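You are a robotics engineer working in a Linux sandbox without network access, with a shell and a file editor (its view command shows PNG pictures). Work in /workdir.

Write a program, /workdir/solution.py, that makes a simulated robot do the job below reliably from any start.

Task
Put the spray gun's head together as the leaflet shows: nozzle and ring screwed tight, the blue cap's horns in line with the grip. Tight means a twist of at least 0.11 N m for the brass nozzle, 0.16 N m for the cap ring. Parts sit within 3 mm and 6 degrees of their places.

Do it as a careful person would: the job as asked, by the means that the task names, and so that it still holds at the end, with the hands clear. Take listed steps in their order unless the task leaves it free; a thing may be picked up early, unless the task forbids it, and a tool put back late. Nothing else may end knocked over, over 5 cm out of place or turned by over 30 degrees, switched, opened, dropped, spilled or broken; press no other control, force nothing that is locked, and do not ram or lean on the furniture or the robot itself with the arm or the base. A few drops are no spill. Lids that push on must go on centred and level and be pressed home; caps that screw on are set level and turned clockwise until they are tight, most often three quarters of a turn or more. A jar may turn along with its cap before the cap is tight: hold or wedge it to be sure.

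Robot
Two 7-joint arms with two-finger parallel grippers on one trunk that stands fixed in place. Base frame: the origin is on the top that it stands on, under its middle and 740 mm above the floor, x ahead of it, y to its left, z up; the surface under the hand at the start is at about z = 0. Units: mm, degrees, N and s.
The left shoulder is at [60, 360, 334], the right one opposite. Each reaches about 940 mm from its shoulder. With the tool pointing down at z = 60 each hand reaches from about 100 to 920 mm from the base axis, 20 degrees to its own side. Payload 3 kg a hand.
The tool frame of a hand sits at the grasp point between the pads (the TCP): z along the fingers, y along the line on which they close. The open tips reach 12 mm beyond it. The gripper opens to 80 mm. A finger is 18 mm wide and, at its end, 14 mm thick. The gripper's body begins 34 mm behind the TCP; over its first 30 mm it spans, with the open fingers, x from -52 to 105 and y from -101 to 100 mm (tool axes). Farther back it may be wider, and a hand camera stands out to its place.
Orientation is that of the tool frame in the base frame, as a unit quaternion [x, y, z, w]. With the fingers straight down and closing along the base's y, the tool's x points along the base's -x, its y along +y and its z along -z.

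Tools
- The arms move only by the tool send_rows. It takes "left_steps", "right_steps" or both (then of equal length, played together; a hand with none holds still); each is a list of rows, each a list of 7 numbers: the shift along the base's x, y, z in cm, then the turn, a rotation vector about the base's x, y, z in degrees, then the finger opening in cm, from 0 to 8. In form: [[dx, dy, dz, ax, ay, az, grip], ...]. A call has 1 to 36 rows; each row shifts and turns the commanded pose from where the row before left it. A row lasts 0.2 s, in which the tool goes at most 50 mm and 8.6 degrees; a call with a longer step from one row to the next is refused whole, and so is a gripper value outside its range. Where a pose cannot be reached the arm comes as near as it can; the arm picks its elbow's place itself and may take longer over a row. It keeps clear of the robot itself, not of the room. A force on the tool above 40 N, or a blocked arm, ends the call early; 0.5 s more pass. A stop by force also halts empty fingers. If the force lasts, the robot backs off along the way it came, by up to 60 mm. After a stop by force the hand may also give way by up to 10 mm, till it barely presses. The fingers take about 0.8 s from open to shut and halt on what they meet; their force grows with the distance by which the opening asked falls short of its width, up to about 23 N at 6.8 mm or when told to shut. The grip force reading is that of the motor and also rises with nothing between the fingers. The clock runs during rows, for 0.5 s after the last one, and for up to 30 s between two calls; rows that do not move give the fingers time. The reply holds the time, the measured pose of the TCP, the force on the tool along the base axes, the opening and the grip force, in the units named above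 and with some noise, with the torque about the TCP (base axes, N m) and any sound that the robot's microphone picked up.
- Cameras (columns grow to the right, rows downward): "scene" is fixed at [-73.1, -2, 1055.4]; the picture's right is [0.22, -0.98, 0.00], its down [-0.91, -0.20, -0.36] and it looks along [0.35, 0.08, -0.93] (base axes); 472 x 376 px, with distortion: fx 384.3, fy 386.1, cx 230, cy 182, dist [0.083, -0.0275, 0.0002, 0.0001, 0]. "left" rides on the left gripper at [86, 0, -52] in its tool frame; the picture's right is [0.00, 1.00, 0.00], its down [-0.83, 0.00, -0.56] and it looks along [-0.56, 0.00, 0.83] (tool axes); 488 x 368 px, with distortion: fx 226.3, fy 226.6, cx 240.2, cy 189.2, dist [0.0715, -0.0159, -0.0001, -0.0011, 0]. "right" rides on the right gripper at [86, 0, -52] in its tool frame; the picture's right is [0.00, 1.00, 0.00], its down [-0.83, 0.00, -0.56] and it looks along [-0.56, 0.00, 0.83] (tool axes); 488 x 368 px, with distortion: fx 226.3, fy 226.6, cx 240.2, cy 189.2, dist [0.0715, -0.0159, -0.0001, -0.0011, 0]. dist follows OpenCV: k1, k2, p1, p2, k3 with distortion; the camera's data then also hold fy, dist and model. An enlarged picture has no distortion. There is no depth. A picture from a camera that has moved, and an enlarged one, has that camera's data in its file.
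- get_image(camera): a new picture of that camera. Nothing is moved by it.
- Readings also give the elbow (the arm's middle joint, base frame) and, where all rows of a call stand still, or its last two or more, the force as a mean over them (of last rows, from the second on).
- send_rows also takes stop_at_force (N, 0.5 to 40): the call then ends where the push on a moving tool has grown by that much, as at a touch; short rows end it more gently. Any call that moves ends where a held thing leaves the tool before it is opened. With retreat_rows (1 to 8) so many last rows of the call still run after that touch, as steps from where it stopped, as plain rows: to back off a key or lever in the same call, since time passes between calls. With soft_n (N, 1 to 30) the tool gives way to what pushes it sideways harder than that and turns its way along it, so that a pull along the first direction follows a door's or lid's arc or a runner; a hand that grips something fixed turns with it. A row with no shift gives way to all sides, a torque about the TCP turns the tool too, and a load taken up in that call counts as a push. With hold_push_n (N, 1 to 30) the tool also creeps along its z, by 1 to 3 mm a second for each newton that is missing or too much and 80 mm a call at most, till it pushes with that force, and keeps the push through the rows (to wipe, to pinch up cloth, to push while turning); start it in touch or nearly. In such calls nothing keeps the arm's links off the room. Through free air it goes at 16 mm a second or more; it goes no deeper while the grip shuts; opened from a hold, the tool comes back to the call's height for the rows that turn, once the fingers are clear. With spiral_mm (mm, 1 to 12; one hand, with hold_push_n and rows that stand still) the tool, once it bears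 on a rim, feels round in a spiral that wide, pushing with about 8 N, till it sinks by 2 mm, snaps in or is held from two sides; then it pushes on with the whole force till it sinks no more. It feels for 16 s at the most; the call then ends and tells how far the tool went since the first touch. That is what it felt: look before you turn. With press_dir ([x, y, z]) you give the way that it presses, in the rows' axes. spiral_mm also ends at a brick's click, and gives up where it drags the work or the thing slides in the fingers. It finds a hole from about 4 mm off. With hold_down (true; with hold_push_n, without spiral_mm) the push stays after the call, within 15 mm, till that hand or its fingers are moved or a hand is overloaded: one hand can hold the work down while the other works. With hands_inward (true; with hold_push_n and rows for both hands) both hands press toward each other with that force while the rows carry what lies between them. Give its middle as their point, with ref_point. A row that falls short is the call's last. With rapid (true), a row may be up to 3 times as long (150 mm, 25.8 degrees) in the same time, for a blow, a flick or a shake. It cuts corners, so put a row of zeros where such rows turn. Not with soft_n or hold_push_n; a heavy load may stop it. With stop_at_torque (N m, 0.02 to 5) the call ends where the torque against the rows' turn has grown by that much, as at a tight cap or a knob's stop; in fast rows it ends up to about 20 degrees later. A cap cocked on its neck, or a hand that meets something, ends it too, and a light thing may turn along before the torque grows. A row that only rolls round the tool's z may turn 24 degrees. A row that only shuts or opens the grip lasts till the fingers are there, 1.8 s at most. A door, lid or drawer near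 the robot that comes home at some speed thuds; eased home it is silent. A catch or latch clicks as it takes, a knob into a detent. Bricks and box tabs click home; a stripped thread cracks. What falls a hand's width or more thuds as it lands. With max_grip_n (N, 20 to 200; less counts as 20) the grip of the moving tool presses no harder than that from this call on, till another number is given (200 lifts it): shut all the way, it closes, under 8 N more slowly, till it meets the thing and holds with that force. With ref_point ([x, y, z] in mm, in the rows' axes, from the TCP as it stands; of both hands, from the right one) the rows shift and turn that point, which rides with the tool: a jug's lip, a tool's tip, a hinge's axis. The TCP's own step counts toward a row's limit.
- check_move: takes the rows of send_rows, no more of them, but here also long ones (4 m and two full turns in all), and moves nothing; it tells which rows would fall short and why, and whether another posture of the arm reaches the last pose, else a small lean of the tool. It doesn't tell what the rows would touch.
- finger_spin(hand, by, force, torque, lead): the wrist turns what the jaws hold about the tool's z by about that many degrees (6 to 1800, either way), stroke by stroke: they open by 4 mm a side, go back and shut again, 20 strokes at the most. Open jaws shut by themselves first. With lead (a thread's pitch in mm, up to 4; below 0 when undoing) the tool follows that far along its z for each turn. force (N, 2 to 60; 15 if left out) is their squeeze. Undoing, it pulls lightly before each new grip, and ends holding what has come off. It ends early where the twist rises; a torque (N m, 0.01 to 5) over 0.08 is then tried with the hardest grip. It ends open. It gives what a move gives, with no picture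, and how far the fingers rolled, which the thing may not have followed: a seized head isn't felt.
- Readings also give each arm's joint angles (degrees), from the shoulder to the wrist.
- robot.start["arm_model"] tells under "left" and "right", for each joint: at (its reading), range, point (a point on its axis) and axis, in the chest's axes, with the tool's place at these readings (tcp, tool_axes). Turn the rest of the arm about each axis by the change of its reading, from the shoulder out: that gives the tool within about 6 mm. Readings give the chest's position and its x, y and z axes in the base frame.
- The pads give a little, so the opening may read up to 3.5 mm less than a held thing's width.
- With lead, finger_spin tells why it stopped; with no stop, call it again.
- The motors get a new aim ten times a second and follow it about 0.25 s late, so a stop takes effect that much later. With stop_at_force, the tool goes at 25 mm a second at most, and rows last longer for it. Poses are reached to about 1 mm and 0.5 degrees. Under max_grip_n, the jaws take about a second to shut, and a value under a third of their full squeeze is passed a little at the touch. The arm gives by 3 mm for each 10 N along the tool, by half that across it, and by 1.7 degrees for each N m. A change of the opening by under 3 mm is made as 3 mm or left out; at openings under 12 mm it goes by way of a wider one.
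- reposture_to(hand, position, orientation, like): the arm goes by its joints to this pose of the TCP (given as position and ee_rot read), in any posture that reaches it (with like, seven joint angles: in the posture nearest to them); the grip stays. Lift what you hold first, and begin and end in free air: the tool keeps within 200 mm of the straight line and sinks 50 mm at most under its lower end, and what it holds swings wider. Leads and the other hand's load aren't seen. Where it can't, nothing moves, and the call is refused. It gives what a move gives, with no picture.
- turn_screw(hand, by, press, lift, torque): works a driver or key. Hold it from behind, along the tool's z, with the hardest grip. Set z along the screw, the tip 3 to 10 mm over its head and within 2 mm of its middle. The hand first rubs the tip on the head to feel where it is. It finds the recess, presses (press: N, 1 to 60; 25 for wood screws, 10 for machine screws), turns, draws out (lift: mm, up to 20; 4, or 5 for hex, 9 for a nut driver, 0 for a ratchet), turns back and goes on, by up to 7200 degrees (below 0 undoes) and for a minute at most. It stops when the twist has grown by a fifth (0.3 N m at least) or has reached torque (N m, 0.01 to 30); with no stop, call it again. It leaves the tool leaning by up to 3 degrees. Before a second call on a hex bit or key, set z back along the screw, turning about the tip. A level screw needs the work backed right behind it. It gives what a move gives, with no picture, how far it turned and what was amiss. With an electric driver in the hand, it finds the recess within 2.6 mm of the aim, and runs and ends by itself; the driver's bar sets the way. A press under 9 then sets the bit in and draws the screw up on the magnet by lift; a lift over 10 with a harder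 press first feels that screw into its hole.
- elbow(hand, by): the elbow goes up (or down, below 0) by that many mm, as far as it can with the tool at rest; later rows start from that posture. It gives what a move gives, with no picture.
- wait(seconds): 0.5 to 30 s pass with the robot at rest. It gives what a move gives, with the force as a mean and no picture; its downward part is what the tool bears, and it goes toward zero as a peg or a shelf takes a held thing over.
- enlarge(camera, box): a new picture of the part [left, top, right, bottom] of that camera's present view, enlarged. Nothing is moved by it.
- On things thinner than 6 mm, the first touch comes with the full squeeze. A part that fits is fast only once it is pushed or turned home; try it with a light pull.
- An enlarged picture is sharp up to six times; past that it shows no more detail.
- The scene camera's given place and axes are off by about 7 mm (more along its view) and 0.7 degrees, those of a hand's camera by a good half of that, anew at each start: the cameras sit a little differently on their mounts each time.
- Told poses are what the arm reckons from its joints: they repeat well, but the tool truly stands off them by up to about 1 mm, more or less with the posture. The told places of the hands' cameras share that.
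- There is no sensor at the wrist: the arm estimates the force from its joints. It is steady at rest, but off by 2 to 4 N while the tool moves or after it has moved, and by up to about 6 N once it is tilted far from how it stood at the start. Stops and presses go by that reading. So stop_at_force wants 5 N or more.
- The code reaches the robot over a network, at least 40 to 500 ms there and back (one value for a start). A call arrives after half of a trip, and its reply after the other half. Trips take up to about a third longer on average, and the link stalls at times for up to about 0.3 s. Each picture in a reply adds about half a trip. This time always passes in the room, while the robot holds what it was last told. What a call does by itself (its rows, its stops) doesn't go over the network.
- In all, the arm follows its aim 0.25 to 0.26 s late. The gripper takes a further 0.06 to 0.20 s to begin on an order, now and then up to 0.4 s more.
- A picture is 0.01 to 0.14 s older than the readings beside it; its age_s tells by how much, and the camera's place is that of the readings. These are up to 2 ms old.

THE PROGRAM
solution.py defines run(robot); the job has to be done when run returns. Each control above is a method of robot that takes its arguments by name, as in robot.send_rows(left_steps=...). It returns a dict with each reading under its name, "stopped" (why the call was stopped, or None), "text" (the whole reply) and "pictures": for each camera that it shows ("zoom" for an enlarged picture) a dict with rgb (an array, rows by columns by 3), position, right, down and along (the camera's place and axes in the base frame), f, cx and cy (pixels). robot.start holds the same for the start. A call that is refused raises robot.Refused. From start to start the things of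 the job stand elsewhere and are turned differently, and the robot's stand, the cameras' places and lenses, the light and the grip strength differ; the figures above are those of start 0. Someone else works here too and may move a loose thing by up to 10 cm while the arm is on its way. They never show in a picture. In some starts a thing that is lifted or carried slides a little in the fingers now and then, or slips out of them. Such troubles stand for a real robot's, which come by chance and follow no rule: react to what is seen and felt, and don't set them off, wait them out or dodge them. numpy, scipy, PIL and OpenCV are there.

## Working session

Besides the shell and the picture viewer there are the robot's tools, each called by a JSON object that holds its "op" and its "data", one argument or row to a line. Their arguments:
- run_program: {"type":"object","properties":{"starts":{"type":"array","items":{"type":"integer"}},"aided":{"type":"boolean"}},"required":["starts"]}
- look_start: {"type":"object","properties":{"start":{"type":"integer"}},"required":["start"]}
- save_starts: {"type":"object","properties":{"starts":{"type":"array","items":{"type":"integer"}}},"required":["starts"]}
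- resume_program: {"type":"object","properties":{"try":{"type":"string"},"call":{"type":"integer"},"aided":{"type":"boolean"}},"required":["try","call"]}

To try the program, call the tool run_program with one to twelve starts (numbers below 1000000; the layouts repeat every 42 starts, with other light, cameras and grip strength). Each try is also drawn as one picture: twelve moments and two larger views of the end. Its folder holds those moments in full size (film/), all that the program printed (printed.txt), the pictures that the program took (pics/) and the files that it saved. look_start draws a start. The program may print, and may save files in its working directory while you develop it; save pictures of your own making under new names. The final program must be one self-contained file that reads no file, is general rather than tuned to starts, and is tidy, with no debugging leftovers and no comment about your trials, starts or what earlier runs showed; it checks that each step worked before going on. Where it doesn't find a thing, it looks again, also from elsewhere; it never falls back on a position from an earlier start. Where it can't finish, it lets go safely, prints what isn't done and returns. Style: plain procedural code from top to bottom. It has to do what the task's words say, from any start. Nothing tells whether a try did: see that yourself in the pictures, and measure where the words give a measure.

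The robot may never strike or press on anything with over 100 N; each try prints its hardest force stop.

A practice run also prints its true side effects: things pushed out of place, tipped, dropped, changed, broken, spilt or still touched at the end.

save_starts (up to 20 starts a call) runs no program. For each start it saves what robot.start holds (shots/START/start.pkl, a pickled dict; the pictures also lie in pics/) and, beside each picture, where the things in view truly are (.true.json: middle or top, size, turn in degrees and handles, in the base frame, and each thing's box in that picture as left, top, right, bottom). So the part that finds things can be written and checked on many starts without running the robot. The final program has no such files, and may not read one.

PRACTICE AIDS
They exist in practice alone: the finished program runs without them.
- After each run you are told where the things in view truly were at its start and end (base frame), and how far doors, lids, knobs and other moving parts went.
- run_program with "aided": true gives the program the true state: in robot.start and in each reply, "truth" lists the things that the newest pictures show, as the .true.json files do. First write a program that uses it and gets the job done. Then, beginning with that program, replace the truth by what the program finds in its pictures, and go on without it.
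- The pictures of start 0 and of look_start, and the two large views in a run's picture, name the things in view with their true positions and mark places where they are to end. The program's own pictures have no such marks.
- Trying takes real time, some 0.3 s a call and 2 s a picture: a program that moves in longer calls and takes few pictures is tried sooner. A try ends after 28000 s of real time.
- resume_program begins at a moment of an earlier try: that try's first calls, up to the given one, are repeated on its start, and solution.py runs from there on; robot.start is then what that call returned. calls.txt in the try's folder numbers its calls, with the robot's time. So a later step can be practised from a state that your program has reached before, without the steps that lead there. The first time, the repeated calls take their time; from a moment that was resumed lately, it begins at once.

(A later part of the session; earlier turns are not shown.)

{"op": "resume_program", "data": {
  "try": "runs/044_start172",
  "call": 47,
  "aided": true
}}

```text
start 172: the program ran to its end; ended at 261 s after 70 calls; force stops 0; side effects: none; picture: runs/050_start172/film.png
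truly, at the start (base frame, mm): nozzle seal middle [202.0, 281.0, 5.0], turned -33.0 degrees; air baffle middle [212.0, 57.0, 13.0], turned -158.0 degrees; air cap middle [306.0, -129.0, 27.0], turned 154.0 degrees; brass nozzle middle [187.0, -138.0, 9.0], turned -133.0 degrees; cap ring middle [404.0, 43.0, 20.0], turned 152.0 degrees; spray gun leaflet middle [569.0, 40.0, 133.0], turned -93.0 degrees; spray gun middle [310.0, 113.0, 93.0], turned -90.0 degrees; spray gun work board middle [330.0, 100.0, 5.0], turned -90.0 degrees
truly, at the end (base frame, mm): nozzle seal middle [310.0, 95.0, 154.0], turned 21.0 degrees; air baffle middle [212.0, 57.0, 13.0], turned -159.0 degrees; air cap middle [306.0, -129.0, 27.0], turned 154.0 degrees; brass nozzle middle [187.0, -138.0, 9.0], turned -133.0 degrees; cap ring middle [404.0, 43.0, 20.0], turned 152.0 degrees
```

```bash
cd /workdir && cp final_a.py solution.py; for r in 048 049 050; do python3 sm.py $r; grep -A4 sweeping_grips runs/${r}_*/dbg.txt | cut -c1-170; done
```

```text
155: seaR~ seaL~ seaR* seaR @ OK
GRIP seal right False sweeping_grips [ 90.6 219.4  20.9] [-0.6  0.4 -0.7] [0.5 0.9 0. ] [-11.7  46.   13.9] 13.6
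  [62] 120.0 send_r r  p[121.3, 201.5, 55.9] F[2.2, -0.7, -1.3] T[0.02, 0.17, -0.17] w80.1/0.0 q[60, 33, 17, 122, 71, 37, 40]  
  [63] 123.0 send_r r {'stop_at_force': 24} p[91.6, 219.3, 23.4] F[1.3, -0.8, 3.7] T[0.31, -0.2, -0.15] w80.1/0.1 q[62, 39, 19, 118, 74, 32, 38]  
  [64] 125.8 send_r r {'stop_at_force': 15} p[66.8, 179.6, 18.6] F[1.3, -0.2, -1.0] T[0.05, 0.22, 0.08] w80.1/0.1 q[61, 37, 22, 125, 80, 30, 32]  
  [65] 129.0 send_r r {'stop_at_force': 20} p[97.0, 162.1, 54.3] F[2.4, 0.3, -1.6] T[-0.01, 0.4, -0.01] w80.1/0.0 q[58, 29, 20, 130, 76, 34, 36]  
--
GRIP seal left False sweeping_grips [ 92.8 215.1  15.7] [-0.6  0.3 -0.8] [0.5 0.9 0. ] [ 1.2 36.   8.3] 4.1
  [83] 186.4 send_r l  p[121.3, 198.7, 53.4] F[3.2, -0.5, 0.9] T[0.21, 0.1, 0.17] w80.1/0.0 q[76, 5, -18, 170, 27, 46, 2]  
  [84] 189.4 send_r l {'stop_at_force': 24} p[92.3, 215.0, 16.1] F[2.9, 0.2, -0.6] T[0.27, 0.32, 0.28] w80.1/0.0 q[76, 15, -10, 170, 43, 39, -8]  
  [85] 192.3 send_r l {'stop_at_force': 15} p[70.1, 176.2, 15.3] F[3.5, 0.1, 0.5] T[0.16, 0.24, 0.23] w80.1/0.1 q[78, 16, -5, 166, 46, 41, -4]  
  [86] 195.5 send_r l {'stop_at_force': 20} p[98.8, 159.5, 53.6] F[2.6, 0.5, 0.2] T[-0.13, 0.41, 0.16] w80.1/0.1 q[76, 7, -10, 166, 33, 48, 4]  
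21: seaL~ seaL~ seaL~ seaL~ seaL~ seaL~ seaL~ seaL~ seaL* seaL @ OK
GRIP seal left False sweeping_grips [176.9 432.2  20.9] [-0.7  0.1 -0.7] [0.2 1.  0. ] [-11.7 -46.   13.9] 13.6
  [56] 102.7 send_r l  p[211.7, 425.1, 55.8] F[1.5, -1.8, -0.2] T[0.18, 0.21, -0.07] w80.0/0.0 q[-13, 7, 2, 168, -21, 50, -3]  
  [57] 105.3 send_r l {'stop_at_force': 24} p[178.0, 431.4, 22.8] F[3.2, -1.0, 7.8] T[-0.16, 0.0, 0.16] w80.0/0.1 q[-14, 14, -2, 171, -30, 40, 2]  
  [58] 106.5 send_r l {'stop_at_force': 15} p[177.8, 437.2, 22.8] F[-0.5, -0.1, 7.3] T[-0.22, -0.04, 0.11] w80.0/0.0 q[-14, 14, -3, 170, -30, 41, 1] stopped in row 2 (lef
  [59] 109.2 send_r l {'stop_at_force': 20} p[213.0, 429.5, 56.5] F[-0.3, -1.8, 1.4] T[0.13, -0.08, -0.24] w80.0/0.0 q[-13, 6, 1, 168, -22, 50, -3]  
--
GRIP seal left False sweeping_grips [158.9 439.2  20.5] [-0.8 -0.2 -0.6] [-0.2  1.   0. ] [-14.1 -46.   15. ] 16.4
  [64] 140.8 send_r l  p[198.2, 447.3, 50.3] F[0.1, -2.1, 1.6] T[0.29, -0.13, -0.34] w80.0/0.0 q[-19, 14, -4, 161, -10, 58, -2]  
  [65] 143.4 send_r l {'stop_at_force': 24} p[159.8, 439.2, 22.1] F[4.4, -3.1, 7.5] T[-0.11, -0.01, -0.15] w80.0/0.0 q[-20, 19, -6, 166, -12, 48, -2]  
  [66] 144.6 send_r l {'stop_at_force': 15} p[157.3, 447.2, 21.9] F[1.6, -3.6, 3.8] T[0.1, 0.07, -0.25] w80.0/0.1 q[-21, 19, -7, 165, -13, 48, -3] stopped in row 2 (left 
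  [67] 147.4 send_r l {'stop_at_force': 20} p[196.2, 455.6, 50.8] F[0.8, -2.4, 1.3] T[0.18, -0.19, -0.17] w80.0/0.0 q[-19, 14, -6, 161, -11, 58, -3]  
--
GRIP seal left False sweeping_grips [159.4 447.5  20.7] [-0.8 -0.1 -0.7] [-0.1  1.   0. ] [-13.8 -46.   15.4] 14.5
  [72] 178.7 send_r l  p[197.1, 451.1, 53.9] F[0.1, -2.0, 1.6] T[0.41, -0.36, -0.35] w80.0/0.1 q[-22, 10, -1, 165, -15, 54, -2]  
  [73] 181.3 send_r l {'stop_at_force': 24} p[160.7, 447.4, 22.3] F[2.9, -2.3, 10.6] T[-0.23, -0.28, -0.16] w80.0/0.1 q[-22, 16, -4, 168, -20, 44, 0]  
  [74] 182.6 send_r l {'stop_at_force': 15} p[158.8, 455.4, 22.3] F[1.7, -2.8, 5.4] T[-0.21, 0.05, -0.26] w80.0/0.0 q[-23, 17, -5, 168, -21, 45, -1] stopped in row 3 (lef
  [75] 185.4 send_r l {'stop_at_force': 20} p[195.5, 459.0, 53.5] F[0.3, -1.5, -0.3] T[0.21, 0.0, -0.24] w80.0/0.2 q[-21, 10, -3, 164, -17, 54, -2]  
--
GRIP seal left False sweeping_grips [161.7 456.5  20.7] [-0.8  0.  -0.7] [0. 1. 0.] [-13.8 -46.   15.4] 13.0
  [80] 216.2 send_r l  p[199.5, 456.7, 53.8] F[0.3, -1.8, -0.1] T[0.28, -0.03, -0.15] w80.0/0.1 q[-20, 10, -2, 164, -19, 54, -3]  
  [81] 218.8 send_r l {'stop_at_force': 24} p[163.0, 456.9, 22.4] F[4.3, -1.5, 11.5] T[-0.09, -0.05, 0.0] w79.9/0.0 q[-21, 17, -5, 167, -25, 45, 0]  
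  [82] 219.9 send_r l {'stop_at_force': 15} p[162.3, 460.3, 22.4] F[1.4, -1.5, 7.5] T[-0.02, -0.1, -0.11] w80.0/0.0 q[-21, 17, -6, 167, -26, 45, -1] stopped in row 2 (lef
  [83] 222.7 send_r l {'stop_at_force': 20} p[199.3, 460.1, 53.7] F[1.1, -2.1, 1.5] T[0.23, -0.18, -0.15] w80.0/0.1 q[-19, 10, -2, 164, -20, 54, -3]  
--
GRIP seal left False sweeping_grips [136.3 458.5  20.5] [-0.7 -0.4 -0.6] [-0.5  0.9  0. ] [-12.2 -46.   13.6] 17.1
  [89] 256.1 send_r l  p[171.1, 478.8, 51.0] F[0.8, -2.8, -1.0] T[0.1, 0.07, -0.33] w80.0/0.1 q[-33, 14, -6, 161, -7, 58, -3]  
  [90] 258.7 send_r l {'stop_at_force': 24} p[137.8, 458.8, 22.7] F[1.9, -1.2, 7.9] T[-0.22, -0.07, -0.14] w80.0/0.1 q[-34, 19, -7, 166, -8, 48, -3]  
  [91] 259.7 send_r l {'stop_at_force': 15} p[136.9, 459.0, 22.2] F[1.5, -2.7, 3.5] T[0.31, -0.02, -0.26] w80.0/0.1 q[-34, 19, -7, 166, -8, 48, -3] stopped in row 1 (left
  [92] 262.5 send_r l {'stop_at_force': 20} p[171.3, 478.7, 50.4] F[1.7, -1.9, -0.4] T[0.01, 0.01, -0.3] w80.0/0.0 q[-33, 14, -6, 161, -7, 58, -2]  
--
GRIP seal left False sweeping_grips [142.  462.7  20.7] [-0.7 -0.2 -0.7] [-0.3  1.   0. ] [-13.9 -46.   15.4] 14.8
  [97] 294.8 send_r l  p[178.2, 474.5, 53.8] F[-0.2, -1.2, -0.3] T[0.13, 0.17, -0.19] w80.0/0.1 q[-29, 10, -4, 164, -14, 54, -3]  
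  [98] 297.4 send_r l {'stop_at_force': 24} p[143.3, 462.8, 21.9] F[2.4, -2.0, 9.3] T[-0.2, -0.38, -0.16] w80.0/0.1 q[-32, 16, -5, 168, -18, 44, -1]  
  [99] 298.5 send_r l {'stop_at_force': 15} p[140.5, 467.7, 22.2] F[1.2, -0.5, 4.1] T[0.04, 0.04, -0.41] w79.8/0.0 q[-33, 17, -6, 168, -19, 44, -1] stopped in row 2 (left
  [100] 301.3 send_r l {'stop_at_force': 20} p[176.8, 479.2, 53.0] F[0.4, -2.4, 0.2] T[0.23, -0.12, -0.15] w80.0/0.1 q[-31, 11, -3, 164, -15, 54, -2]  
--
GRIP seal left False sweeping_grips [140.2 468.6  20.7] [-0.7 -0.2 -0.7] [-0.3  1.   0. ] [-13.9 -46.   15.4] 14.3
  [105] 334.8 send_r l  p[176.4, 480.1, 53.0] F[0.1, -1.2, 0.7] T[0.17, -0.1, -0.28] w80.0/0.1 q[-31, 10, -4, 164, -15, 54, -3]  
  [106] 337.4 send_r l {'stop_at_force': 24} p[141.1, 468.8, 22.2] F[3.3, -1.3, 7.4] T[-0.14, -0.02, -0.18] w80.0/0.1 q[-32, 17, -6, 168, -19, 44, -1]  
  [107] 338.6 send_r l {'stop_at_force': 15} p[137.9, 475.5, 22.5] F[1.3, -3.0, 5.9] T[0.02, -0.04, -0.39] w80.0/0.0 q[-32, 17, -7, 167, -20, 44, -2] stopped in row 2 (le
  [108] 341.4 send_r l {'stop_at_force': 20} p[174.2, 487.5, 53.9] F[-0.8, -2.9, 0.3] T[0.36, -0.08, -0.41] w80.0/0.0 q[-31, 10, -5, 164, -16, 54, -3]  
--
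GRIP seal left False sweeping_grips [152.7 457.5  15.4] [-0.8  0.  -0.7] [0. 1. 0.] [ -9.2 -27.1  12.6] 7.1
  [113] 375.1 send_r l  p[190.0, 457.5, 48.1] F[0.4, -1.4, 2.0] T[0.08, -0.16, -0.11] w80.0/0.1 q[-23, 11, 1, 166, -22, 52, -2]  
  [114] 377.7 send_r l {'stop_at_force': 24} p[152.2, 457.6, 15.8] F[-0.4, -3.3, 0.9] T[0.41, -0.23, -0.29] w80.0/0.0 q[-24, 18, -4, 168, -29, 43, 2]  
  [115] 380.1 send_r l {'stop_at_force': 15} p[152.2, 502.3, 15.4] F[1.2, -1.5, 1.6] T[0.27, -0.21, -0.11] w80.0/0.0 q[-26, 19, -9, 165, -35, 44, 0]  
  [116] 382.9 send_r l {'stop_at_force': 20} p[190.3, 502.5, 48.0] F[-0.5, -2.4, 1.8] T[0.18, -0.24, -0.3] w80.0/0.1 q[-25, 13, -6, 162, -27, 53, -4]  
172: seaR~ seaL* seaL @ OK
GRIP seal right False sweeping_grips [204.6 367.3  20.9] [-0.5  0.5 -0.7] [0.7 0.7 0. ] [-12.1 -46.   14.3] 13.4
  [75] 137.2 send_r r  p[231.6, 343.0, 55.9] F[-2.2, -0.3, 0.2] T[0.23, -0.09, 0.0] w79.9/0.1 q[36, 61, 42, 94, 20, 26, 82]  
  [76] 140.2 send_r r {'stop_at_force': 24} p[205.2, 367.1, 23.5] F[-1.6, 0.9, 2.9] T[0.07, 0.14, 0.02] w79.9/0.1 q[42, 66, 40, 88, 19, 25, 83]  
  [77] 142.8 send_r r {'stop_at_force': 15} p[234.1, 400.3, 22.1] F[-0.4, -1.3, 8.4] T[-0.17, 0.74, 0.24] w79.9/0.1 q[46, 71, 37, 73, 17, 33, 86]  
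  [78] 146.6 send_r r {'stop_at_force': 20} p[259.4, 377.3, 54.6] F[-0.1, 0.3, -0.5] T[0.26, 0.32, 0.07] w79.9/0.1 q[41, 65, 38, 81, 18, 33, 84]  
```

```bash
cd /workdir && ls && grep -n "def sweep" -A70 src/g_job.py | head -150
```

```text
__pycache__
a.txt
am.py
b.txt
bad1.pkl
bad2.pkl
base0.py
blob.py
chk.py
cont.py
devhead.py
dv.py
e.py
e0.py
e1.py
e10.py
e11.py
e12.py
e13.py
e14.py
e15.py
e16.py
e2.py
e3.py
e4.py
e5.py
e6.py
e7.py
e8.py
e9.py
ed.py
ex0.py
fin.py
final_a.py
heldA.pkl
heldB.pkl
lg.sh
lib.py
mc.py
mc1.txt
mc2.py
mcA.txt
mcB.txt
mk.sh
mont.py
mount0.pkl
p1.py
p2.py
p3.py
p4.py
p5.py
p6.py
p7.py
p8.py
p9.py
pads.pkl
pics
probe.png
probeS.pkl
probeS2.pkl
r1.py
r2.py
r3.py
rec.pkl
res.pkl
rs.sh
runs
shots
sm.py
snap.py
solution.py
src
src_029
src_034
src_035
src_037
src_038
src_041
src_042
src_old1
start0
t1.py
t10.py
t11.py
t12.py
t13.py
t14.py
t15.py
t16.py
t17.py
t18.py
t19.py
t2.py
t20.py
t21.py
t22.py
t23.py
t24.py
t25.py
t26.py
t27.py
t28.py
t29.py
t3.py
t30.py
t31.py
t32.py
t33.py
t34.py
t35.py
t36.py
t37.py
t38.py
t39.py
t4.py
t40.py
t41.py
t42.py
t43.py
t44.py
t45.py
t46.py
t47.py
t48.py
t49.py
t5.py
t50.py
t51.py
t52.py
t53.py
t54.py
t6.py
t7.py
t8.py
t9.py
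tab.py
tr.py
v.png
v1.py
v10.py
v11.py
v12.py
v13.py
v14.py
v15.py
v16.py
v17.py
v18.py
v19.py
v2.py
v20.py
v21.py
v22.py
v23.py
v3.py
v4.py
v5.py
v6.py
v7.py
v8.py
v9.py
54:def sweep(w, hand, name, grip):
55-    """Draw the part along with the finger that is at it, and see where it has got to."""
56-    w.failures.append((hand, grip.pose))
57-    slide_to(w, hand, shifted(grip.pose, grip.away), step=8, stop_at_force=15)
58-    w.parts[name] = shifted(w.parts[name], tool_pose(w, hand)[0] - grip.pose[0])
59-    slide(w, hand, -STAND_OFF * grip.pose[1][:, 2], rest=1, stop_at_force=20)
60-    if not look_closely(w, hand, name):
61-        forget(w, name)
62-
63-
64-def take_up(w, name):
65-    """Pick the loose part up, or else draw it out of a tight place.
66-
67-    Returns the hand, and whether it holds the part ready to go on the gun.
68-    """
69-    hand, grip = approach(w, name)
70-    print('GRIP', name, hand, grip.family is seating_grips, grip.family.__name__, grip.pose[0], grip.pose[1][:, 2], grip.pose[1][:, 1], compose(inverse(grip.pose), w.parts[name])[0], round(grip.cost, 1))  #DBG
71-    if abs(w.grip[hand] - grip.opening) > 3:
72-        set_grip(w, hand, grip.opening)
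73-    if slide_to(w, hand, stand_off(grip.pose)):
74-        slide_to(w, hand, grip.pose, step=8, stop_at_force=24 if grip.family is sweeping_grips else 12)
75-    short_by = np.linalg.norm(tool_pose(w, hand)[0] - grip.pose[0])
76-    if grip.family is sweeping_grips and short_by < 4.5:
77-        sweep(w, hand, name, grip)
78-        return hand, False
79-    widths = (4, grip.width + 4) if grip.family is carrying_grips else (grip.width - 4, grip.width + 2)
80-    if not (short_by < 1.9 and close_on(w, hand, name, w.parts[name], *widths)):
81-        w.failures.append((hand, grip.pose))
82-        slide_to(w, hand, stand_off(grip.pose), stop_at_force=20)
83-        raise Setback("the fingers did not get round it")
84-    forget(w, name)
85-    send(w, hand, [(grip.away, STILL[1])] + [(-grip.pose[1][:, 2] * STAND_OFF / 3, STILL[1])] * 3 + [STILL])
86-    held, _ = look_at_held(w, hand, name)
87-    return hand, bool(held) and angle(held[1][:, 2], -EZ) < 14 and grip.family is seating_grips
88-
89-
90-def set_down(w, hand, name):
91-    """Put the held part down where it is easy to take, upright if the grip allows it."""
92-    width = width_of(w, hand)
93-    for steepest in (48, 39, 24):
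94-        option = take_option(w, plan_set_down(w, hand, name, steepest))
95-        if option:
96-            break
97-    else:
98-        raise Setback("there is no place to set it down")
99-    position, rotation = option.pose
100-    held = look_at_held(w, hand, name)[0] or w.held[hand]
101-    lowest = min(((held[0] + SHAPES[name].hull @ held[1].T) @ rotation[2]).min() - 0.3,
102-                 -RELEASE_HEIGHTS[angle(RELEASE_UPS, rotation[2]).argmin()])
103-    slide_to(w, hand, (np.r_[position[:2], ground_level(w, position, 0) - lowest], rotation), step=8, stop_at_force=7)
104-    w.parts[name] = compose(tool_pose(w, hand), held)
105-    print('DOWN', name, w.parts[name][0], tilt_of(w.parts[name]))  #DBG
106-    set_grip(w, hand, width + 15)
107-    act(w, "wait", seconds=0.5)
108-    slide(w, hand, EZ * STAND_OFF, rest=1)
109-    if not look_closely(w, hand, name):
110-        forget(w, name)
111-
112-
113-# ---------------------------------------------------------------- working at the head
114-
115-# How far over a part's lower face the TCP stands to turn it on the head.
116-TURNING_HEIGHT = {"seal": 12.5, "nozzle": 14.5, "baffle": 12.5, "cap": 24.0, "ring": 21.0}
117-# The threads: their pitch, and in N m the twist that ends the running down and that of the last pull.
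118-THREADS = {"nozzle": SimpleNamespace(pitch=1.0, snug=0.13, tight=0.18), "ring": SimpleNamespace(pitch=1.5, snug=0.19, tight=0.27)}
119-ROOM_TO_ROLL = (0, -40, 0, 40, 0)
120-EMPTY_GRIP = 12 * EZ, DOWN
121-
122-
123-def over_head(w, held, level, yaw):
124-    """The tool pose that has the held part on the head's axis, at this level and turned by yaw."""
```

```bash
cd /workdir && cat fin.py chk.py mk.sh; wc src/* solution.py final_a.py; cmp solution.py final_a.py
```

```text
import glob,re
text=''.join(open(f).read().rstrip('\n')+'\n\n\n' for f in sorted(glob.glob('src/[a-y]_*.py')))
text='\n'.join(l for l in text.split('\n') if not l.rstrip().endswith('#DBG'))
text=text.replace('def job(robot)','def run(robot)')
text=re.sub(r'\n{4,}','\n\n\n',text).rstrip('\n')+'\n'
open('solution.py','w').write(text)
for i,l in enumerate(text.split('\n'),1):
    if len(l)>130: print(i,len(l),l[:60])
print(len(text.split('\n')),'lines')
import ast,re,collections
src=open('solution.py').read(); tree=ast.parse(src)
names=collections.Counter(re.findall(r'[A-Za-z_]\w*',src))
top=[]
for n in tree.body:
    if isinstance(n,(ast.FunctionDef,ast.ClassDef)): top.append(n.name)
    elif isinstance(n,ast.Assign):
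        top+=[t.id for x in n.targets for t in ast.walk(x) if isinstance(t,ast.Name)]
    elif isinstance(n,(ast.Import,ast.ImportFrom)): top+=[(a.asname or a.name) for a in n.names]
print('unused top',[t for t in top if names[t]<2]); print('dups',[t for t,c in collections.Counter(top).items() if c>1])
for f in ast.walk(tree):
    if isinstance(f,ast.FunctionDef):
        st={n.id for n in ast.walk(f) if isinstance(n,ast.Name) and isinstance(n.ctx,ast.Store)}|{a.arg for a in f.args.args}
        ld={n.id for n in ast.walk(f) if isinstance(n,ast.Name) and isinstance(n.ctx,ast.Load)}
        u=st-ld-{'_'}
        if u: print(f.name,'unused',u)
        sh=(st&set(top))
        if sh: print(f.name,'shadows',sh)
print([l for l in src.split('\n') if 'print(' in l])
#!/bin/bash
# usage: mk.sh experiment.py  -> dev solution
cd /workdir; cat src/[a-y]_*.py > solution.py; echo "VERBOSE=${2:-True}" >> solution.py; cat $1 >> solution.py; cat devhead.py >> solution.py; python3 -m py_compile solution.py
    83    402   2747 src/a_head.py
   341   2307  17304 src/b_arm.py
   288   1936  15146 src/c_fit.py
   289   1628  13427 src/d_move.py
   440   3053  22798 src/e_look.py
   301   2253  16427 src/f_plan.py
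   448   2448  19411 src/g_job.py
  2154  13751 104850 solution.py
  2154  13751 104850 final_a.py
  6498  41529 316960 total
```

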